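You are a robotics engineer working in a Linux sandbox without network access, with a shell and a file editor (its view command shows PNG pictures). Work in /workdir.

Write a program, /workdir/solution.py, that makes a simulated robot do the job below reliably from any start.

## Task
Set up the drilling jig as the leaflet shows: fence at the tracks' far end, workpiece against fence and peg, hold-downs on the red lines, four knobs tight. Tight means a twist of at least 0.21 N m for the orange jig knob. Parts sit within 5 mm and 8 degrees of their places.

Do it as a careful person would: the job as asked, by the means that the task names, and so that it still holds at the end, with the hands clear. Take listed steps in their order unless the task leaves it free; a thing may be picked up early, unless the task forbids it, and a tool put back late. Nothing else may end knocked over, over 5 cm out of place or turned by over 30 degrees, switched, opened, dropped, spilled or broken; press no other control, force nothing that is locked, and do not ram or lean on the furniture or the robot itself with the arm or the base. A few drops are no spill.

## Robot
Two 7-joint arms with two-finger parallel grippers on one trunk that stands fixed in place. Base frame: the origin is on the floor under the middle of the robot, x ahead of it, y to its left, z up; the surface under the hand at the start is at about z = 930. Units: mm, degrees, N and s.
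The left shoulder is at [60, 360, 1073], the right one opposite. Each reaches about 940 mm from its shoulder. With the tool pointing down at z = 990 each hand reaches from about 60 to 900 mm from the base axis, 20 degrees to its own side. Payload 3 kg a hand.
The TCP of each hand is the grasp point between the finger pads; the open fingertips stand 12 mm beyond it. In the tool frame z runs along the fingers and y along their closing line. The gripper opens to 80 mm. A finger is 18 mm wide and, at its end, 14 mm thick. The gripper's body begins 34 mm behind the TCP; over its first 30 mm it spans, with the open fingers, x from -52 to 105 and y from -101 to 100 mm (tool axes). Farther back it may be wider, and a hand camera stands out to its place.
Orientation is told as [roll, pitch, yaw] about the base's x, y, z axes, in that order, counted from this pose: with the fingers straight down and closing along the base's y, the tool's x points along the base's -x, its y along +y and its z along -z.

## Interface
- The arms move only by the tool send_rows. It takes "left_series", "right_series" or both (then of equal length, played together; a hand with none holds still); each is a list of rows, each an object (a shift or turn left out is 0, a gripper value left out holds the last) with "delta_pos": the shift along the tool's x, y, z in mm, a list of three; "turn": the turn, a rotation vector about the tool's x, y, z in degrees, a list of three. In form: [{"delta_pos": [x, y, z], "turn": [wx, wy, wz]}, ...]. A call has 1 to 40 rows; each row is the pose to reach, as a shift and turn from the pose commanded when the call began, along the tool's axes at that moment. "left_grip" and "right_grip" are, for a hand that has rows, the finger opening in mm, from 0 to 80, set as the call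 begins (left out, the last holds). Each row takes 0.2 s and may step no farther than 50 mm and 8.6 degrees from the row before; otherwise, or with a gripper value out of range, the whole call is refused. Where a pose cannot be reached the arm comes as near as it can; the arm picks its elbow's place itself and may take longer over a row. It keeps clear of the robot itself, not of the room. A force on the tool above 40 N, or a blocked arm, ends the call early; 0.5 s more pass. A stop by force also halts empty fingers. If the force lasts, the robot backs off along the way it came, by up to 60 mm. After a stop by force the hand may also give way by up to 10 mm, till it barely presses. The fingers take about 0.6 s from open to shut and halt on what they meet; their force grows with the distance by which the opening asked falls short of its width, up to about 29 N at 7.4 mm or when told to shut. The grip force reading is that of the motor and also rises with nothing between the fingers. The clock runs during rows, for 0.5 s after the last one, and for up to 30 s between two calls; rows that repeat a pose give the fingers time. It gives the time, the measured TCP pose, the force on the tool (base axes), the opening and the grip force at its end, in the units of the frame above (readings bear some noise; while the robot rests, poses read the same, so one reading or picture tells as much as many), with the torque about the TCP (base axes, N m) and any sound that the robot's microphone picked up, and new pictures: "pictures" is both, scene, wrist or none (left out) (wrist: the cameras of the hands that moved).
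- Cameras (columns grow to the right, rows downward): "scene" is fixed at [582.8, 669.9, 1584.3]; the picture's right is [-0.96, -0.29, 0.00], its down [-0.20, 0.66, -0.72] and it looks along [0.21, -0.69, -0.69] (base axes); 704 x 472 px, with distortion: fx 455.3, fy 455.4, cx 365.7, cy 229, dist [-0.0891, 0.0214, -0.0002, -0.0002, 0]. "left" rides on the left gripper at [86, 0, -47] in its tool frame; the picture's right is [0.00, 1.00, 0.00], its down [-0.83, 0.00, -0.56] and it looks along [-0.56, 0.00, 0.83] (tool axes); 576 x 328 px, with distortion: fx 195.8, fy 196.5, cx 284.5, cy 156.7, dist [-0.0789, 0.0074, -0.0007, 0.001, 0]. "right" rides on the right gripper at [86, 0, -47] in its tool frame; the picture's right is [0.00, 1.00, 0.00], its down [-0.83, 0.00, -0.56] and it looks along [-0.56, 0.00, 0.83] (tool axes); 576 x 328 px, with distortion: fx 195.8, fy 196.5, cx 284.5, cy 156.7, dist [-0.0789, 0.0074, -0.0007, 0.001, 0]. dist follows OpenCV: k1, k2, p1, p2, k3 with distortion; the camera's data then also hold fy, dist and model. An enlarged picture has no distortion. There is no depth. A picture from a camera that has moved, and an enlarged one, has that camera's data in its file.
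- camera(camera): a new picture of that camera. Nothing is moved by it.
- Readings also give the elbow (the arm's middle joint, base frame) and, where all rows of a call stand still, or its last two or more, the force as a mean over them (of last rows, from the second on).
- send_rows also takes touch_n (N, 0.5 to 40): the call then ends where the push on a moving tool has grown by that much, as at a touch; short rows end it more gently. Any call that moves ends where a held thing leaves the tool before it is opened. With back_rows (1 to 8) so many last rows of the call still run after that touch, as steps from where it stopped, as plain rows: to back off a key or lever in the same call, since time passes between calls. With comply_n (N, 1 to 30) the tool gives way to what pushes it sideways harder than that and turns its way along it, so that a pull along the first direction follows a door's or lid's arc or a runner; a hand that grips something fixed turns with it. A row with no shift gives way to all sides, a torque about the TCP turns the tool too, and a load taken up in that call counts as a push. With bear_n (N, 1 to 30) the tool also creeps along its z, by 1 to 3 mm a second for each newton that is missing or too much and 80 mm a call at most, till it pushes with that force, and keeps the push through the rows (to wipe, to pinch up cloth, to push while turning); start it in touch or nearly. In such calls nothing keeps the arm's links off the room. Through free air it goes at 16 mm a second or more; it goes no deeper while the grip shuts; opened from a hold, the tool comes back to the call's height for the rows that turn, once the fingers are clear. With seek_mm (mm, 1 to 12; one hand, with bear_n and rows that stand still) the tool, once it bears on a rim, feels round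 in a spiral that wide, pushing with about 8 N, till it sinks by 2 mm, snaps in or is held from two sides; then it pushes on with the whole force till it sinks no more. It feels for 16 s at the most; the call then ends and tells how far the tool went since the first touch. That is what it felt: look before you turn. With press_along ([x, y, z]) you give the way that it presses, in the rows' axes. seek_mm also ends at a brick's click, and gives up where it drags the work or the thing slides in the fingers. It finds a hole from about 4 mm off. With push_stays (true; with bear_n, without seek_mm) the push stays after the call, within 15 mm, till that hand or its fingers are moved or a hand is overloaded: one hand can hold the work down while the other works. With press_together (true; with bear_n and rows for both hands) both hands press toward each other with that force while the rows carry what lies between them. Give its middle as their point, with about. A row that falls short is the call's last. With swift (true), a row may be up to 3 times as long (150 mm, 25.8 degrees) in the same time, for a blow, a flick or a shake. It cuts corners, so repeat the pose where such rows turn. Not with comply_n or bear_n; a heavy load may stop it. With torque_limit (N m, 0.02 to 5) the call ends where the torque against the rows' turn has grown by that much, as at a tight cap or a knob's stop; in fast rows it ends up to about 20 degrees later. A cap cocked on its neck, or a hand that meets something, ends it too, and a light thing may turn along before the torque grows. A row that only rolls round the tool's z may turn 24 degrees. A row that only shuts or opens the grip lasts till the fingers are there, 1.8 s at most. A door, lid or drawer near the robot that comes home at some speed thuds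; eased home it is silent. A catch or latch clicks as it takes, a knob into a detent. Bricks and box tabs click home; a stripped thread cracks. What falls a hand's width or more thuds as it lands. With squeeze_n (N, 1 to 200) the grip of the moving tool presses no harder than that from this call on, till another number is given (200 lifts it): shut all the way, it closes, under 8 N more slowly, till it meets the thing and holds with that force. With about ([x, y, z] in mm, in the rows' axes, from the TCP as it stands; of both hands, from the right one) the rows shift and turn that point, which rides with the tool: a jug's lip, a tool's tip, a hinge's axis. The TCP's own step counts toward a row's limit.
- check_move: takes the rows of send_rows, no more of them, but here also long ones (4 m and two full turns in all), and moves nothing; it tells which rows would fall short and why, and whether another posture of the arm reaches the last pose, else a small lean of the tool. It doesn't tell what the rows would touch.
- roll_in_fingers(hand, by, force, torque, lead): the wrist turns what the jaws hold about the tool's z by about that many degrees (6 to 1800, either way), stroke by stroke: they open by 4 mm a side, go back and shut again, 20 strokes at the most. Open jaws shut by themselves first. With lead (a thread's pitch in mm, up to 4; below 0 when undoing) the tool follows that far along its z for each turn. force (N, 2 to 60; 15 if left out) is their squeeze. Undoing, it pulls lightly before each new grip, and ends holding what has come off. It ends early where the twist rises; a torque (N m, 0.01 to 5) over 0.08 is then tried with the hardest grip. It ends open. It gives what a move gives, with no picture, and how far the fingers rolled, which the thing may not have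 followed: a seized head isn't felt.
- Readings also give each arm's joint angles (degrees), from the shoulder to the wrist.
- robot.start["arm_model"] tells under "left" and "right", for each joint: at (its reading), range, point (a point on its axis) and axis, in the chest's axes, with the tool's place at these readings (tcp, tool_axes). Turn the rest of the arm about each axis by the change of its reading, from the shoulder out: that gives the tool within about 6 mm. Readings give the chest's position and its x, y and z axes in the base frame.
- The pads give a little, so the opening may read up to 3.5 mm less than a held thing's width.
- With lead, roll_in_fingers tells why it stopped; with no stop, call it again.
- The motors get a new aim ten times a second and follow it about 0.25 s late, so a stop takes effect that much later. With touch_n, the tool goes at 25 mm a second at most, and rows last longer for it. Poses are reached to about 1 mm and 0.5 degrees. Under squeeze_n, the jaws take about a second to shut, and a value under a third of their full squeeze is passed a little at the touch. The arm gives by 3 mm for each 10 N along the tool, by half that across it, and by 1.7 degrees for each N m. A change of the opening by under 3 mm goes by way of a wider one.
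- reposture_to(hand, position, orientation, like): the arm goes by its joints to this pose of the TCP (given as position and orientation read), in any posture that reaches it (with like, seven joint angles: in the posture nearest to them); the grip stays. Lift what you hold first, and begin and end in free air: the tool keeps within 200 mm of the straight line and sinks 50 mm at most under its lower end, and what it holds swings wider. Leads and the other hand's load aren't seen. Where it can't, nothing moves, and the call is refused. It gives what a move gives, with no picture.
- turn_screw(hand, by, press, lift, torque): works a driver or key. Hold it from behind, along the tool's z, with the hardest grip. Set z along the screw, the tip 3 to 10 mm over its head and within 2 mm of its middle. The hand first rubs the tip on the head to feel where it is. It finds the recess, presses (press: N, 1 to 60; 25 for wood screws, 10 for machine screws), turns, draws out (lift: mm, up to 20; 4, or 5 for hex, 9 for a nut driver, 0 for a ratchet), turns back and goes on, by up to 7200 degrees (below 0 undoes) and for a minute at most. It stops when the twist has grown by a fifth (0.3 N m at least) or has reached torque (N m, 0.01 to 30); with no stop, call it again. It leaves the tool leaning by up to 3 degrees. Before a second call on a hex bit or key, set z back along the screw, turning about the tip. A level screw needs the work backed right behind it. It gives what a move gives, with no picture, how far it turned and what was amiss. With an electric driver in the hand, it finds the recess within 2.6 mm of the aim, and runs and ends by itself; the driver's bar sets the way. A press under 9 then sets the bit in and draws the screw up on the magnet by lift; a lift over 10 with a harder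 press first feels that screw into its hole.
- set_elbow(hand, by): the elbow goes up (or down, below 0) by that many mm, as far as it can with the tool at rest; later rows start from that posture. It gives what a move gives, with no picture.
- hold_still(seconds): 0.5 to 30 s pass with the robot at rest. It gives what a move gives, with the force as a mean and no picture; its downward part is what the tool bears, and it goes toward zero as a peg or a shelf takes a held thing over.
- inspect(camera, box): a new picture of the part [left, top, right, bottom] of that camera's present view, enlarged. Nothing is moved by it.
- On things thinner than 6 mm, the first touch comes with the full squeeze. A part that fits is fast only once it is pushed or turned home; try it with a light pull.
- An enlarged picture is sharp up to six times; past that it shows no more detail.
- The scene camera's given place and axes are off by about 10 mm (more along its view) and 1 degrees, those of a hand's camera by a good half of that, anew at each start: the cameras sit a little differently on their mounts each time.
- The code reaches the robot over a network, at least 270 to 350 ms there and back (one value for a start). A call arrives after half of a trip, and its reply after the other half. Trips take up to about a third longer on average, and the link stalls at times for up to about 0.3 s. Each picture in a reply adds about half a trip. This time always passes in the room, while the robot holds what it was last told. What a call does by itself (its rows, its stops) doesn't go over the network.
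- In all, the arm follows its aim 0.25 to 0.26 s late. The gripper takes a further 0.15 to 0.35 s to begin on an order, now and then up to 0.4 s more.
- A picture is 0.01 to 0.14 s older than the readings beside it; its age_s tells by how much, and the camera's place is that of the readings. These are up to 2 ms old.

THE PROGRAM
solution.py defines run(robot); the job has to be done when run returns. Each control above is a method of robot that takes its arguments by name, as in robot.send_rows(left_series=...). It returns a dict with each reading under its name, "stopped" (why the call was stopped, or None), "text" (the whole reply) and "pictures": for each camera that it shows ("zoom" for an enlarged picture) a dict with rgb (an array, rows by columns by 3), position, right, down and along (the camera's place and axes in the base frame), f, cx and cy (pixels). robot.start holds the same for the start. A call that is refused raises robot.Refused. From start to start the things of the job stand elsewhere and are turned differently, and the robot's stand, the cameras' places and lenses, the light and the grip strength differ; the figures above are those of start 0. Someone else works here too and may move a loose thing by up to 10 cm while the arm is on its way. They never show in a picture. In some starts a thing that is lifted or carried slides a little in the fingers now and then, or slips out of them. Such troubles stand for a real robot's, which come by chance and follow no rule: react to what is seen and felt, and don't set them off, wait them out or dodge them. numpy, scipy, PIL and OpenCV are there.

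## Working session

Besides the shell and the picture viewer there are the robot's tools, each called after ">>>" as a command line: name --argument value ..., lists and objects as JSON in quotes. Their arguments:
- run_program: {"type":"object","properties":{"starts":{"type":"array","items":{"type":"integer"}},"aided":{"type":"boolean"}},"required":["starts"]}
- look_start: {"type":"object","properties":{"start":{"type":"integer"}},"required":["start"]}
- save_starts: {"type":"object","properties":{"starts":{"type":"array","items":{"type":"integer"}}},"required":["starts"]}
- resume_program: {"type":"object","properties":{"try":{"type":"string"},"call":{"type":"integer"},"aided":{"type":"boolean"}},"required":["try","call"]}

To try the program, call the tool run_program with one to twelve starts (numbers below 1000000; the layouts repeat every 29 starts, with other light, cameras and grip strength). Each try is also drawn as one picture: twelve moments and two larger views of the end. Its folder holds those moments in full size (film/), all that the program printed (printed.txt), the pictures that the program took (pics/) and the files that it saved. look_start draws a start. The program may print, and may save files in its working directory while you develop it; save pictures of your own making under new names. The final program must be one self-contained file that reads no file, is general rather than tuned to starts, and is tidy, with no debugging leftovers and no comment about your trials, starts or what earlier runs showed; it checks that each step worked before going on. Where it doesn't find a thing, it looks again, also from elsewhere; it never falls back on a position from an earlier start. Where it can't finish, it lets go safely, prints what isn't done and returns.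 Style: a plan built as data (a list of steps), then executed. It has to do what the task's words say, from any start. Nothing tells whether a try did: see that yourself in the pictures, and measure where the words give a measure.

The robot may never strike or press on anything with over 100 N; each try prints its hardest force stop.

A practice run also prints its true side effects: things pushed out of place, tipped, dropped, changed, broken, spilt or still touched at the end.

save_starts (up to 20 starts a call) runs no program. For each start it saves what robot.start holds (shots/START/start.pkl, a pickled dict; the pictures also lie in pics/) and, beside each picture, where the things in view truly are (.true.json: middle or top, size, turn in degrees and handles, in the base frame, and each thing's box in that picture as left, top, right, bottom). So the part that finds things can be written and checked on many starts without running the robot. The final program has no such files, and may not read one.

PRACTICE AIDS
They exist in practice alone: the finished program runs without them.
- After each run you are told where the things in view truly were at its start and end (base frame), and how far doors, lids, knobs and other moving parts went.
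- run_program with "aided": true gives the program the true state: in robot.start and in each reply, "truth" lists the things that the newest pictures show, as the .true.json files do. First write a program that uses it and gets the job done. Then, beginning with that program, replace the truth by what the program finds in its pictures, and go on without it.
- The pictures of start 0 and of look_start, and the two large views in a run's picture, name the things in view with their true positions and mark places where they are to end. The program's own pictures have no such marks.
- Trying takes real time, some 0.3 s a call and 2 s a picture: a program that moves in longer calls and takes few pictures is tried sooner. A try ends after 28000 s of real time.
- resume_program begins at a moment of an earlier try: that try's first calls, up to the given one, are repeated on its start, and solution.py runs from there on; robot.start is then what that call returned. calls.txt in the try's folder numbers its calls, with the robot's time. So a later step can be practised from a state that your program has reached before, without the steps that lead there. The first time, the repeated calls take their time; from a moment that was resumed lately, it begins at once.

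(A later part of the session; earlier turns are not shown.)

View /workdir/pics/a.png

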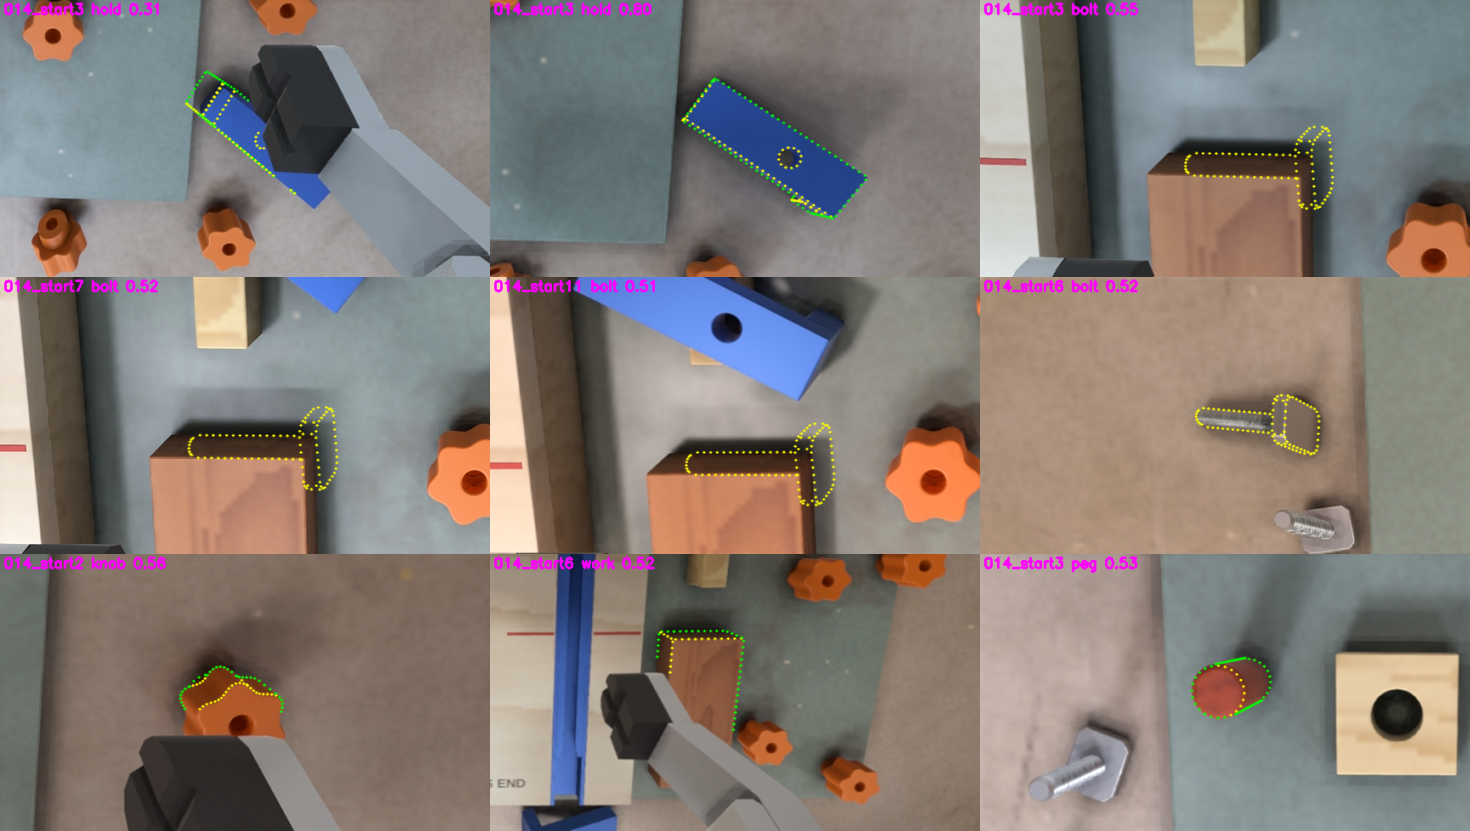

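```bash
cd /workdir && ls . src dev dev/tails runs && wc -l src/* && cat src/a_geometry.py src/b_parts.py
```

```text
.:
dev
pics
runs
shots
solution.py
src
start0

dev:
_all.py
build.py
cal0.npy
cal0.py
cal1.py
cal2.py
cal3.py
fing.py
gather.py
hooks.py
lib0.py
mont.py
mounts.pkl
mounts_fix.pkl
off.py
res_bolt.pkl
res_fence.pkl
res_hold.pkl
res_knob.pkl
res_peg.pkl
res_work.pkl
rp.py
t1.py
t10.py
t2.py
t3.py
t4.py
t5.py
t6.py
t7.py
t8.py
t9.py
tails
tri.py
truth.py

dev/tails:
survey.py

runs:
003_start0
004_start0
005_start0
006_start1
007_start0
008_start0
009_start0
010_start0
011_start0
012_start1
012_start10
012_start15
012_start19
012_start23
012_start25
012_start27
012_start8
013_start0
013_start13
013_start4
014_start0
014_start11
014_start12
014_start14
014_start2
014_start3
014_start5
014_start6
014_start7
014_start9

src:
a_geometry.py
b_parts.py
c_vision.py
d_room.py
e_hand.py
f_cell.py
  185 src/a_geometry.py
  102 src/b_parts.py
  282 src/c_vision.py
  104 src/d_room.py
  171 src/e_hand.py
  240 src/f_cell.py
 1084 total
"""Set up the drilling jig with two arms: peg, bolts, fence, workpiece, hold-downs and knobs.

Parts are found by fitting their outlines to hand-camera pictures. A planner picks hand and
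grip, and sets a part down on the table for a new grip where one grip can't do the whole move.
Units are mm, degrees and N; a pose is a 4 x 4 matrix.
"""
import itertools
from dataclasses import dataclass, field

import cv2
import numpy as np
from scipy.ndimage import gaussian_filter1d, maximum_filter1d
from scipy.spatial.transform import Rotation

X, Y, Z = np.eye(3)


class Trouble(Exception):
    """Something didn't work; the step may be tried again."""


# ---------------------------------------------------------------- poses

def shift(*offset):
    pose = np.eye(4)
    pose[:3, 3] = np.ravel(offset)
    return pose


def turn(vector, about=(0, 0, 0)):
    """Turn by a rotation vector round a point."""
    pose = np.eye(4)
    pose[:3, :3] = cv2.Rodrigues(np.radians(np.asarray(vector, float)))[0]
    pose[:3, 3] = about - pose[:3, :3] @ about
    return pose


def inverse(pose):
    return np.linalg.inv(pose)


def place_of(pose):
    return pose[..., :3, 3]


def apply(pose, points):
    return points @ np.swapaxes(pose[..., :3, :3], -1, -2) + pose[..., None, :3, 3]


def difference(a, b):
    """Shift and rotation vector from pose a to pose b, in a's axes."""
    step = inverse(a) @ b
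    return np.r_[place_of(step), Rotation.from_matrix(step[:3, :3]).as_rotvec(degrees=True)]


def distance(a, b):
    """How far two poses lie apart, in mm and in degrees."""
    return np.linalg.norm(difference(a, b).reshape(2, 3), axis=1)


def unit(v):
    return v / np.maximum(np.linalg.norm(v, axis=-1, keepdims=True), 1e-9)


def dot(a, b):
    return (a * b).sum(-1)


def wrap(angle):
    return (angle + 180) % 360 - 180


def heading(v):
    return np.degrees(np.arctan2(v[..., 1], v[..., 0]))


def lean_of(pose):
    """Angle between a pose's z and the vertical, up or down."""
    return np.degrees(np.arccos(np.clip(abs(pose[..., 2, 2]), 0, 1)))


def grid(*axes):
    return np.array(list(itertools.product(*axes)), float)


def span(half, step):
    count = int(half / step + 1e-6)
    return np.arange(-count, count + 1) * step


# ---------------------------------------------------------------- shapes

def rectangle(x0, x1, y0, y1):
    return np.array([(x0, y0), (x1, y0), (x1, y1), (x0, y1)], float)


def circle(radius, x=0, y=0, corners=24):
    """Polygon with that radius, which may be a function of the angle."""
    angle = np.arange(corners) * 2 * np.pi / corners
    radius = radius(angle) if callable(radius) else radius
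    return np.c_[x + radius * np.cos(angle), y + radius * np.sin(angle)]


def sides(polygon):
    along = np.roll(polygon, -1, 0) - polygon
    return along, unit(np.c_[along[:, 1], -along[:, 0]])


class Shape:
    """A thing made of prisms along its z, as edge points and as convex blocks."""

    def __init__(self, tone=None, pitch=3.0, bevel=0.0):
        self.tone, self.pitch, self.bevel = tone, pitch, bevel
        self.edges = np.zeros((0, 4, 3))      # point, direction and the two faces' normals
        self.smooth = np.zeros(0, bool)       # an edge only where it is the contour
        self.tones = np.zeros(0, int)
        self.blocks, self.planes = [], np.zeros((0, 14, 4))

    def line(self, a, b, first, second, smooth=False, tone=None):
        a, b = np.array(a, float), np.array(b, float)
        count = max(1, round(np.linalg.norm(b - a) / self.pitch))
        inset = self.bevel * np.add(first, second) * (1 - np.dot(first, second))
        rows = [(a - inset + (b - a) * (k + .5) / count, unit(b - a), first, second) for k in range(count)]
        self.edges = np.r_[self.edges, rows]
        self.smooth = np.r_[self.smooth, [smooth] * count]
        self.tones = np.r_[self.tones, [TONES.index(tone or self.tone)] * count]
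        return self

    def ring(self, polygon, z, face, rim=1):
        """Edges round a face; with rim = 0 they lie flat in it, as round a hole."""
        for a, along, out in zip(polygon, *sides(polygon)):
            self.line((*a, z), (*(a + along), z), face, (*out, 0) if rim else face)
        return self

    def block(self, polygon, z0, z1):
        """A convex piece that hides what lies behind it and is in the hand's way."""
        self.blocks.append(np.array([(*p, z) for z in (z0, z1) for p in polygon], float))
        polygon = polygon[::int(np.ceil(len(polygon) / 12))]
        out = sides(polygon)[1]
        planes = np.r_[np.c_[out, 0 * out[:, 0], dot(out, polygon)], [(0, 0, 1, z1), (0, 0, -1, -z0)]]
        self.planes = np.r_[self.planes, [np.resize(planes, (14, 4))]]
        return self

    def prism(self, polygon, z0, z1, cores=None, lid=True):
        self.ring(polygon, z0, -Z)
        if lid:
            self.ring(polygon, z1, Z)
        out = np.c_[sides(polygon)[1], 0 * polygon[:, 0]]
        for corner, first, second in zip(polygon, np.roll(out, 1, 0), out):
            if np.cross(first, second)[2] > 0:
                self.line((*corner, z0), (*corner, z1), first, second, first @ second > .8)
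        for core in cores or [polygon]:
            self.block(core, z0, z1)
        return self

    def stripe(self, a, b, half, tone):
        """The two long edges of a coloured stripe in an upper face."""
        across = unit(np.cross(Z, np.subtract(b, a)))
        for out in (across, -across):
            self.line(a + half * out, b + half * out, Z, out, tone=tone)
        return self

    @property
    def corners(self):
        return np.concatenate(self.blocks)

    @property
    def middle(self):
        return (self.corners.min(0) + self.corners.max(0)) / 2

    def crossed(self, origin, points, near, far):
        """Which rays from origin run through the shape between near and far mm past the points."""
        rays = unit(points - origin)
        normals, limits = self.planes[..., :3], self.planes[..., 3] - .35
        rate = np.einsum('nj,bkj->nbk', rays, normals)
        room = limits - np.einsum('nj,bkj->nbk', points, normals)
        depth = room / np.where(abs(rate) < 1e-9, 1e-9, rate)
        enter = np.where(rate < -1e-9, depth, near).max(2, initial=near)
        leave = np.where(rate < -1e-9, far, depth).min(2, initial=far)
        return (enter < leave).any(1)

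    def depth(self, points):
        """How deep points lie inside; below 0 outside."""
        room = self.planes[..., 3] - np.einsum('...j,bkj->...bk', points, self.planes[..., :3])
        return room.min(-1).max(-1)


# ---------------------------------------------------------------- the jig's measures
# The table's frame lies in the middle of its top, x along the tracks toward their far end.
# A part's frame lies in the middle of its foot, z up as it stands in the jig.

# A material's hues (red against green, green against blue) beside the table top's: from, to, width.
HUES = dict(blue=((-.22, -.38), (-.8, -1.1), .2), orange=((.47, .36), (.72, 1.1), .11), red=((.55, .08), (.8, .2), .14),
            cherry=((.28, .14), (.37, .22), .07), walnut=((.15, .03), (.22, .09), .05),
            steel=((-.075, -.125), (-.035, -.11), .035))
TONES = [None, *HUES]
BENCH, BOARD, TRACK_FLOOR = -48, -36, -10.5
TRACK_Y, TRACK_ENTRY, TRACK_END, RED_LINE = 100, -120, 97.5, 20
PEG_HOLE, PEG_DEPTH = (48, 73.3), 20
BOLT_LENGTH, BOLT_HEAD, CLAMP_HEIGHT = 49, 12, 32


def table_shape():
    shape = Shape(pitch=6).prism(rectangle(-120, 120, -150, 150), BOARD, 0)
    shape.ring(circle(8.4, *PEG_HOLE, 12), 0, Z, rim=0)
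    for y in (TRACK_Y, -TRACK_Y):
        shape.stripe((TRACK_ENTRY + 2, y, 0), (TRACK_END - 2, y, 0), 13, 'blue')
        for side in (1, -1):
            shape.stripe((RED_LINE, y + side * 15, .2), (RED_LINE, y + side * 47, .2), 1.28, 'red')
            shape.line((TRACK_END, y + side * 7, 0), (TRACK_END, y + side * 13, 0), Z, X, tone='blue')
    return shape


def knob_shape():
    star = circle(lambda a: 15.6 - 1.75 * np.cos(6 * a), corners=72)
    cores = [star[np.add.outer([k, k + 24, k + 48], [-3, -1, 1, 3]).ravel()] for k in (6, 18)]
    shape = Shape('orange', 3, .1).prism(star, 8.5, 21.9, cores).prism(circle(10), 0, 8.5)
    return shape.ring(circle(4.7, corners=12), 21.9, Z, rim=0).ring(circle(4.4, corners=12), 0, -Z, rim=0)


def bolt_shape():
    head = np.array([(12, -6.6), (12, 6.6), (9.1, 9.5), (-9.1, 9.5), (-12, 6.6), (-12, -6.6), (-9.1, -9.5), (9.1, -9.5)])
    shape = Shape(None, 2.5, .15).prism(head, 0, 5.9).prism(circle(3.88, corners=16), 5.9, BOLT_LENGTH - 1, lid=False)
    return shape.ring(circle(3.15, corners=16), BOLT_LENGTH + .1, Z)


def hold_down_shape():
    shape = Shape('blue', 3, .1).prism(rectangle(-32, 49.8, -12, 12), 19.8, 31.7)
    shape.prism(rectangle(-32, -20.3, -12, 12), .2, 19.8)
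    return shape.ring(circle(5.05, corners=12), 31.7, Z, rim=0).ring(circle(5.05, corners=12), 19.8, -Z, rim=0)


def fence_shape():
    shape = Shape('walnut', 6, .3).prism(rectangle(-25, 25, -140, 140), 0, 32)
    for y, (z, face) in itertools.product((TRACK_Y, -TRACK_Y), ((32, Z), (0, -Z))):
        shape.ring(circle(5.2, 0, y, 12), z, face, rim=0)
    return shape


def table_markings():
    """The table's sides, tracks and red lines, which have the colours of parts."""
    shape = Shape()
    for side in (1, -1):
        shape.block(rectangle(-120, 120, side * 150 - .5, side * 150 + .5), BOARD, 0)
        shape.block(rectangle(side * 120 - .5, side * 120 + .5, -150, 150), BOARD, 0)
        shape.block(rectangle(TRACK_ENTRY, TRACK_END, side * TRACK_Y - 13, side * TRACK_Y + 13), -1, 0)
        shape.block(rectangle(RED_LINE - 1.3, RED_LINE + 1.3, side * TRACK_Y - 48, side * TRACK_Y + 48), -1, 0)
    return shape


TABLE, MARKINGS = table_shape(), table_markings()


@dataclass
class Kind:
    shape: Shape
    tone: str
    count: int
    rests: list        # (how it can lie, the yaws worth trying)
    doubt: float = .12  # how much better a leaning pose must fit than a flat one

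    @property
    def size(self):
        return np.linalg.norm(np.ptp(self.shape.corners, axis=0))


def lying(vector, period, step):
    return turn(np.array(vector, float)), np.arange(0, period, step)


KINDS = dict(
    fence=Kind(fence_shape(), 'walnut', 1, [lying(0 * Z, 180, 3)]),
    work=Kind(Shape('cherry', 5, .4).prism(rectangle(-28, 28, -65, 65), 0, 20), 'cherry', 1, [lying(0 * Z, 180, 5)]),
    hold=Kind(hold_down_shape(), 'blue', 2,
              [lying(pitch * Y, 360, 10) for pitch in (25, 12, 0, -16, -90)] +
              [lying(roll * X, 360, 10) for roll in (30, -30, 60, -60, 90, -90, 180)], .02),
    knob=Kind(knob_shape(), 'orange', 4, [lying(0 * Z, 60, 12), lying(180 * X, 60, 12), lying(90 * Y, 360, 12)]),
    peg=Kind(Shape('red', 2.5, .4).prism(circle(8), 0, 45), 'red', 1, [lying(0 * Z, 1, 1), lying(90 * Y, 180, 10)]),
    bolt=Kind(bolt_shape(), 'steel', 4, [lying(0 * Z, 180, 12), lying(98 * X, 360, 9), lying(101 * Y, 360, 9)]))


def gripper_shape(gap):
    shape = Shape().block(rectangle(-30, 30, -101, 101), -100, -34)
    for side in (1, -1):
        for x, y0, y1, z0, z1 in ((10, 0, 15, -8, 12.5), (11, 3, 21, -21, -8), (12, 0, 28, -34, -21)):
            shape.block(rectangle(-x, x, *sorted(side * (gap / 2 + np.array([y0, y1])))), z0, z1)
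    return shape
```

```bash
cd /workdir && cat src/c_vision.py src/d_room.py
```

```text
# ---------------------------------------------------------------- seeing

# Nominal place of a hand camera in its tool's frame; columns: right, down, along, position.
MOUNT = np.array([[0, -.8267, -.5627, 86], [1, 0, 0, 0], [0, -.5627, .8267, -47], [0, 0, 0, 1]])
MOUNT[:3, :3] = Rotation.from_matrix(MOUNT[:3, :3]).as_matrix()
OPPONENTS = np.float32([[1 / 3, 1, 0], [1 / 3, -1, 1], [1 / 3, 0, -1]])     # rgb to brightness and two hues
RESTING = np.array([10, 10, .03, .03, .03, 15])                             # how far a pose may be off
LEANING = np.array([10, 10, 4, 7, 7, 15])
STRESS = np.float32([1, 2, 2])                                              # shadows change brightness, not hue


def sample(image, pixels):
    """Values at pixel places, between pixels too."""
    flat = pixels.reshape(len(pixels), -1, 2).astype(np.float32)
    values = cv2.remap(image, flat, None, cv2.INTER_LINEAR, borderMode=cv2.BORDER_REPLICATE)
    return values.reshape(pixels.shape[:-1] + image.shape[2:])


class View:
    """An undistorted hand-camera picture and where it was taken from."""

    def __init__(self, picture, hand):
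        self.hand, self.tool, self.gripper = hand, hand.at, gripper_shape(hand.gap)
        self.focal, self.centre = picture['f'], np.array([picture['cx'], picture['cy']]) - .5
        self.size = np.array(picture['rgb'].shape[1::-1])
        self.light = picture['rgb'].astype(np.float32) + 12
        self.colour = np.log(self.light) @ OPPONENTS
        self.maps = {}

    @property
    def camera(self):
        return self.tool @ self.hand.mount

    def project(self, points):
        """Pixels of points, and the mm that a pixel spans there."""
        seen = apply(inverse(self.camera), points)
        scale = np.maximum(seen[..., 2], 1) / self.focal
        return seen[..., :2] / scale[..., None] + self.centre, scale

    def rays(self, pixels):
        flat = (pixels - self.centre) / self.focal
        return np.c_[flat, np.ones(len(flat))] @ self.camera[:3, :3].T

    def on_level(self, pixels, z):
        rays, eye = self.rays(pixels), place_of(self.camera)
        return eye + rays * ((z - eye[2]) / np.minimum(rays[:, 2], -1e-3))[:, None]

    def shows(self, pixels):
        return ((pixels > 2) & (pixels < self.size - 3)).all(-1)

    def tone(self, name):
        """How much each pixel looks like that material, from 0 to 1."""
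        if name not in self.maps:
            start, end, width = HUES[name]
            hue = cv2.GaussianBlur(self.colour, None, .8)[..., 1:] - self.hand.cast - np.float32(start)
            run = np.float32(end) - np.float32(start)
            off = hue - np.clip(hue @ run / (run @ run), 0, 1)[..., None] * run
            self.maps[name] = 1 / (1 + (dot(off, off) / width ** 2) ** 2)
        return self.maps[name]

    def ridges(self, reduce):
        """Edge strength from 0 to 1 for eight directions, in the picture shrunk by reduce."""
        if reduce not in self.maps:
            small = cv2.resize(self.colour * STRESS, None, fx=1 / reduce, fy=1 / reduce, interpolation=cv2.INTER_AREA)
            small = cv2.GaussianBlur(small, None, .6)
            dx, dy = (cv2.Scharr(small, -1, *order) / 32 for order in ((1, 0), (0, 1)))
            xx, xy, yy = dot(dx, dx), dot(dx, dy), dot(dy, dy)
            strength = (xx + yy) / (xx + yy + .04 ** 2)
            layers = []
            for angle in np.arange(8) * np.pi / 8:
                c, s = np.cos(angle), np.sin(angle)
                share = (c * c * xx + 2 * c * s * xy + s * s * yy) / (xx + yy + 1e-9)
                layers.append(cv2.dilate((share ** 3 * strength).astype(np.float32), np.ones((3, 3))))
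            self.maps[reduce] = np.array(layers)
        return self.maps[reduce]

    def outline(self, shape, pose, others=()):
        """The shape's visible edges: points, pixels, outward normals, mm a pixel, tone on the contour."""
        eye = place_of(self.camera)
        local = place_of(inverse(pose) @ self.camera)
        point, along, first, second = np.moveaxis(shape.edges, 1, 0)
        faces = np.array([dot(first, local - point) > 0, dot(second, local - point) > 0])
        contour = faces[0] != faces[1]
        keep = np.flatnonzero(contour | (faces[0] & ~shape.smooth))
        keep = keep[~shape.crossed(local, point[keep], -999, -.3)]
        points = apply(pose, point[keep])
        pixels, scale = self.project(points)
        seen = self.shows(pixels)
        for other, where in [(self.gripper, self.tool), *others]:
            back = inverse(where)
            seen &= ~other.crossed(apply(back, eye[None])[0], apply(back, points), -999, -.8)
        keep, points, pixels, scale = keep[seen], points[seen], pixels[seen], scale[seen]
        ahead, aside = (self.project(points + .05 * v[keep] @ pose[:3, :3].T)[0] - pixels
                        for v in (along, second if shape is TABLE else first + second))
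        normals = unit(ahead)[:, ::-1] * (1, -1)
        normals *= np.where(dot(normals, aside) < 0, -1, 1)[:, None]
        free = shape is TABLE or contour[keep] & ~shape.crossed(local, point[keep], .3, 999)
        length = np.minimum(np.linalg.norm(ahead, axis=1) * scale / .05, 1)
        weight = length * np.where(free, 1, .5)
        return Outline(points, pixels, normals, scale, shape.tones[keep] * free, weight, seen.mean())

    def tone_step(self, tones, inner, outer):
        """How much more of their tone the inner pixels have than the outer; 1 where there is no tone."""
        step = np.ones(inner.shape[:-1], np.float32)
        for k in set(tones) - {0}:
            image, rows = self.tone(TONES[k]), tones == k
            step[rows] = np.clip(sample(image, inner[rows]) - sample(image, outer[rows]), 0, 1)
        return step

    def match(self, outline, reach):
        """For each edge point the picture's edge within reach mm: its plane, the miss in mm, its worth."""
        half = np.maximum(reach / outline.scale, 2.5)
        steps = np.linspace(-1.3, 1.3, 53)
        across = outline.normals[:, None]
        line = outline.pixels[:, None] + across * (half[:, None] * steps)[..., None]
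        stride = half * (steps[1] - steps[0])
        tangent = across[..., ::-1] * (1, -1) * np.maximum(.5 / outline.scale, 1)[:, None, None]
        profile = sum(sample(self.light, line + k * tangent) for k in (-1, -.5, 0, .5, 1))
        profile = (profile / profile.mean(1, keepdims=True)) @ OPPONENTS * STRESS
        blur = max(1.0, .8 / np.median(stride))
        slope = np.linalg.norm(gaussian_filter1d(profile, blur, axis=1, order=1), axis=2) * blur * 2.5
        apart = across * np.maximum(.7 / outline.scale, 1.5)[:, None, None]
        step = self.tone_step(outline.tones, line - apart, line + apart)
        merit = slope * (.15 + step) * np.exp(-.5 * (steps / .8) ** 2)
        peak = np.zeros(slope.shape, bool)
        peak[:, 1:-1] = (slope[:, 1:-1] >= slope[:, 2:]) & (slope[:, 1:-1] > slope[:, :-2])
        rows, best = np.arange(len(half)), np.clip((merit * peak).argmax(1), 1, len(steps) - 2)
        left, top, right = (slope[rows, best + k] for k in (-1, 0, 1))
        fine = np.clip((left - right) / np.minimum(2 * (left - 2 * top + right), -1e-9), -1, 1)
        found = line[rows, best] + outline.normals * (fine * stride)[:, None]
        planes = unit(np.cross(self.rays(found), self.rays(found + tangent[:, 0])))
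        worth = top ** 2 / (top ** 2 + .08 ** 2) * (.3 + .7 * step[rows, best]) * peak[rows, best]
        return planes, dot(planes, outline.points - place_of(self.camera)), worth


@dataclass
class Outline:
    points: np.ndarray
    pixels: np.ndarray
    normals: np.ndarray
    scale: np.ndarray
    tones: np.ndarray
    weight: np.ndarray
    share: float    # how much of it is neither hidden by other things nor out of the picture


def pulls(view, shape, pose, reach, others):
    """One view's edges as linear equations on a shift and turn of the shape, and how well it fits."""
    outline = view.outline(shape, pose, others)
    if len(outline.points) < 8:
        return np.zeros((0, 3)), np.zeros((0, 3)), np.zeros(0), np.zeros(0), np.zeros(2)
    planes, miss, worth = view.match(outline, reach)
    blur = np.hypot(.12, .4 * outline.scale)
    weight = outline.weight * worth / (1 + (miss / np.maximum(reach / 2.5, blur)) ** 2) ** 2
    weight *= 25 / max(outline.weight.sum(), 25) / np.hypot(blur, reach / 6) ** 2
    agree = outline.weight * worth * np.exp(-.5 * (miss / (2.2 * blur)) ** 2)
    return outline.points, planes, miss, weight, np.array([agree.sum(), outline.weight.sum()])


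def slopes(points, planes, frame):
    """How the misses grow as the points shift and turn in a frame's axes."""
    turned = np.radians(np.cross(points - place_of(frame), planes))
    return np.c_[planes @ frame[:3, :3], turned @ frame[:3, :3]]


def moved(frame, step):
    return frame @ shift(step[:3]) @ turn(step[3:])


def fit(views, shape, pose, spread, reaches, others=(), frame=None):
    """Fit a shape's pose to the views; gives the pose and its score from 0 to 1.

    spread holds how far it is likely to be off, along and about the axes of frame.
    """
    frame = shift(apply(pose, shape.corners).mean(0)) if frame is None else frame
    held, total, stiffness = inverse(frame) @ pose, np.zeros(6), np.diag(1 / np.square(spread))
    for reach in reaches:
        normal, pull, score = stiffness.copy(), stiffness @ total, np.array([0, 1e-9])
        for view in views:
            points, planes, miss, weight, agree = pulls(view, shape, frame @ held, reach, others)
            rows = slopes(points, planes, frame)
            normal += rows.T @ (rows * weight[:, None])
            pull += rows.T @ (miss * weight)
            score += agree
        step = -np.linalg.solve(normal, pull)
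        frame, total = moved(frame, step), total + step
    return frame @ held, score[0] / score[1]


def search(view, shape, poses, offsets, step, others=()):
    """Try each pose at each offset; gives (score, pose) for each pose's best offset, best first."""
    scale = view.project(place_of(poses[0])[None])[1][0]
    reduce = max(1, round(step / scale * .8) / 2)
    ridges, results = view.ridges(reduce), []
    for pose in poses:
        outline = view.outline(shape, pose, others)
        if len(outline.points) < 12:
            continue
        some = slice(None, None, len(outline.points) // 70 + 1)
        pixels = view.project(outline.points[some, None] + offsets)[0]
        normals, weight = outline.normals[some, None], outline.weight[some]
        layer = np.round(heading(normals) / 22.5).astype(int) % 8
        u, v = np.moveaxis(np.clip((pixels + .5) / reduce, 0, np.array(ridges.shape[:0:-1]) - 1).astype(int), 2, 0)
        apart = normals * max(step, 2) / scale
        tone = view.tone_step(outline.tones[some], pixels - apart, pixels + apart)
        scores = weight @ (ridges[layer, v, u] * (.3 + .7 * tone) * view.shows(pixels)) / (weight.sum() + 3)
        results.append((scores.max(), shift(offsets[scores.argmax()]) @ pose))
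    return sorted(results, key=lambda result: -result[0])


def calibrate(views, table, reaches):
    """Fit the level table's pose and the mounts of the cameras that saw it; gives the pose and the views' scores."""
    hands = list(dict.fromkeys(view.hand for view in views))
    spread = np.r_[50, 50, .02, .02, .02, 5, np.tile([10, 10, 15, .7, .7, .7], len(hands))]
    stiffness, total = np.diag(1 / spread ** 2), np.zeros(len(spread))
    for reach in reaches:
        normal, pull, scores = stiffness.copy(), stiffness @ total, []
        for view in views:
            points, planes, miss, weight, agree = pulls(view, TABLE, table, reach, ())
            rows, k = np.zeros((len(miss), len(spread))), 6 + 6 * hands.index(view.hand)
            rows[:, :6], rows[:, k:k + 6] = slopes(points, planes, table), -slopes(points, planes, view.camera)
            normal += rows.T @ (rows * 4 * weight[:, None])
            pull += rows.T @ (miss * 4 * weight)
            scores.append(agree[0] / max(agree[1], 1))
        step = -np.linalg.solve(normal, pull)
        table, total = moved(table, step[:6]), total + step
        for k, hand in enumerate(hands, 1):
            hand.mount = moved(hand.mount, step[6 * k:6 * k + 6])
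    return table, scores


def locate(kind, views, centre, radius, ground, others):
    """The best-fitting pose of a part that lies within radius of centre, and its score."""
    shape, step = KINDS[kind].shape, max(2.0, radius / 7)
    levels = ground.levels(centre, radius + 15)
    sight = centre - place_of(views[0].camera)

    def rest_on(pose, level):
        """The pose moved along the line of sight till it rests on the level."""
        return shift(sight / sight[2] * (level - apply(pose, shape.corners)[:, 2].min())) @ pose

    poses = [shift(centre) @ turn(Z * yaw) @ rest @ shift(-shape.middle) for rest, yaws in KINDS[kind].rests for yaw in yaws]
    poses = [rest_on(pose, np.mean(levels)) for pose in poses]
    starts = []
    for _, pose in search(views[0], shape, poses, grid(span(radius, step), span(radius, step), [0]), step, others):
        if len(starts) < 5 and all(distance(pose, other)[1] > 22 for other in starts):
            starts.append(pose)
    fits = [lay(kind, views, rest_on(pose, level), step, ground, others) for pose in starts for level in levels]
    return max(fits, key=lambda result: result[1], default=(None, 0))


def lay(kind, views, pose, slack, ground, others):
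    """Fit a lying part; it is let lean only if that fits clearly better, and it must rest on something."""
    shape, reaches = KINDS[kind].shape, np.geomspace(2 * slack, .7, 6)
    flat = fit(views, shape, pose, RESTING, reaches, others)
    free = fit(views, shape, flat[0], LEANING, np.r_[reaches, .7], others)
    shown = min(views[0].outline(shape, flat[0], others).share / .7, 1)
    rated = [(pose, score * shown - doubt - .15 * (abs(ground.gap(shape, pose)) > 3.5))
             for (pose, score), doubt in ((flat, 0), (free, KINDS[kind].doubt))]
    return max(rated, key=lambda result: result[1])


def blobs(view, kind, hidden, ground):
    """Middles of the patches of a kind's colour that the known shapes don't explain, largest first."""
    shape, eye = KINDS[kind].shape, place_of(view.camera)
    mask = (view.tone(KINDS[kind].tone) > .5).astype(np.uint8)
    for other, pose in hidden:
        for block in other.blocks:
            pixels = np.clip(view.project(apply(pose, block))[0], -5000, 5000)
            hull = cv2.convexHull(pixels.round().astype(np.int32))
            cv2.fillConvexPoly(mask, hull, 0)
            cv2.polylines(mask, [hull], True, 0, 4)
    mask = cv2.morphologyEx(mask, cv2.MORPH_OPEN, np.ones((2, 2), np.uint8))
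    mask = cv2.morphologyEx(mask, cv2.MORPH_CLOSE, np.ones((5, 5), np.uint8))
    places, side = [], np.prod(np.sort(np.ptp(shape.corners, axis=0))[:2])
    for left, top, width, height, area in sorted(cv2.connectedComponentsWithStats(mask)[2][1:], key=lambda s: -s[4]):
        place = ground.hit(eye, view.rays(np.array([[left + width / 2, top + height / 2]]) - .5)[0], 10)
        if place is not None and .15 < area * view.project(place[None])[1][0] ** 2 / side < 25:
            places.append(place)
    return places


# ---------------------------------------------------------------- room for the hand

def skin(block, step):
    """Points on the faces of a box."""
    low, high = block.min(0), block.max(0)
    points = grid(*(np.linspace(a, b, int(np.ceil((b - a) / step)) + 1) for a, b in zip(low, high)))
    return points[((points == low) | (points == high)).any(1)]


FINGERS = np.concatenate([skin(block, 8) for block in gripper_shape(0).blocks[1:]])
FINGER_SIDES = np.repeat([1, -1], len(FINGERS) // 2)
BODY = np.concatenate([skin(np.array(box, float), step) for box, step in (
    ([(-28, -101, -94), (28, 101, -34)], 15), ([(-52, -17, -82), (-30, 17, -46)], 17),
    ([(30, -16, -71), (97, 16, -39)], 17), ([(97, -16, -75), (111, 16, -56)], 17),
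    ([(-45, -45, -207), (45, 45, -100)], 30))])


def finger_points(tools, gaps):
    return apply(tools, FINGERS) + (np.multiply.outer(gaps, FINGER_SIDES) / 2)[..., None] * tools[..., None, :3, 1]


def board_shape():
    """The parts board with its two holders, in the table's frame."""
    shape = Shape().block(rectangle(-150, 210, -375, 375), BENCH, BOARD)
    shape.block(rectangle(70, 110, 275, 315), BOARD, BOARD + 16)
    return shape.block(rectangle(50, 170, -214, -200), BOARD, BOARD + 20)


def bounds(table):
    """Where the hand must not go: the leaflet behind the board and the bench's ends."""
    ends = Shape().block(rectangle(-300, 400, 625, 900), BENCH, 250).block(rectangle(-300, 400, -900, -625), BENCH, 250)
    leaflet = Shape().block(rectangle(0, 200, -380, 400), 0, 330)
    return [(ends, table), (leaflet, table @ shift(238, 0, BENCH) @ turn(20 * Y))]


def on_bench(point):
    return point[0] < 232 and abs(point[1]) < 615


class Ground:
    """The height of everything on the bench, in cells of 1 mm of the base frame."""
    CORNER, SIZE = np.array([300, -760]), np.array([880, 1520])

    def __init__(self, base, pieces):
        self.heights = {0: np.broadcast_to(base, self.SIZE).astype(np.float32, order='C')}
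        for shape, pose in pieces:
            for block, planes in zip(shape.blocks, shape.planes):
                self.add(self.cells(apply(pose, block)), planes[:, :3] @ pose[:3, :3].T, planes[:, 3], place_of(pose))

    def cells(self, points):
        return np.clip(np.rint(points[..., :2] - self.CORNER).astype(int), 0, self.SIZE - 1)

    def add(self, cells, normals, limits, origin):
        (x0, y0), (x1, y1) = cells.min(0), cells.max(0) + 1
        x, y = np.ogrid[x0:x1, y0:y1]
        top, bottom = np.inf, -np.inf
        for nx, ny, nz, limit in np.unique(np.c_[normals, limits + normals @ origin], axis=0):
            z = (limit - nx * (x + self.CORNER[0]) - ny * (y + self.CORNER[1])) / (nz if abs(nz) > 1e-6 else 1e-6)
            top, bottom = (np.minimum(top, z), bottom) if nz >= -1e-6 else (top, np.maximum(bottom, z))
        patch = self.heights[0][x0:x1, y0:y1]
        np.maximum(patch, top, out=patch, where=top >= bottom)

    def grown(self, reach):
        """The highest ground within reach mm of each cell; for a negative reach the lowest."""
        if reach not in self.heights:
            kernel = cv2.getStructuringElement(cv2.MORPH_RECT if reach % 2 == 0 else cv2.MORPH_CROSS, (3, 3))
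            spread = cv2.dilate if reach > 0 else cv2.erode
            self.heights[reach] = spread(self.grown(reach - np.sign(reach)), kernel)
        return self.heights[reach]

    def above(self, points, reach=0):
        """How high points are over the ground within reach mm of them."""
        cells = self.cells(points)
        return points[..., 2] - self.grown(reach)[cells[..., 0], cells[..., 1]]

    def levels(self, centre, radius):
        """The heights of the larger flat surfaces round a place."""
        near = centre + grid(span(radius, 3), span(radius, 3), [0])
        heights, counts = np.unique((near[:, 2] - self.above(near)).round(1), return_counts=True)
        return heights[counts >= min(.08 * len(near), counts.max())][:3]

    def gap(self, shape, pose):
        """How far a shape floats over the ground or, below 0, is sunk into it."""
        points = apply(pose, shape.edges[:, 0])
        return max(self.above(points, 3).min(), 0) + min(self.above(points, -3).min(), 0)

    def hit(self, eye, ray, height):
        """Where a ray from the eye first comes within that height of the ground."""
        points = eye + np.outer(np.arange(30, 700, 2), unit(ray))
        low = self.above(points, -2) < height
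        return points[low.argmax()] if low.any() else None

    def crowding(self, tools, gaps):
        """What open-fingered tool poses cost for lack of room; infinite where the hand would touch."""
        costs = np.full(len(tools), np.inf)
        rough = np.flatnonzero(self.above(apply(tools, np.r_[FINGERS[::12], BODY[::12]])).min(-1) > 0)
        for rows in np.array_split(rough, len(rough) // 400 + 1):
            fingers, body = finger_points(tools[rows], gaps[rows]), apply(tools[rows], BODY)
            fits, roomy = ((self.above(fingers, side).min(-1) > low) & (self.above(body, side + 3).min(-1) > low + 3)
                           for side, low in ((2, 1), (7, 2.2)))
            costs[rows] = np.where(roomy, 0, np.where(fits, 4, np.inf))
        return costs
```

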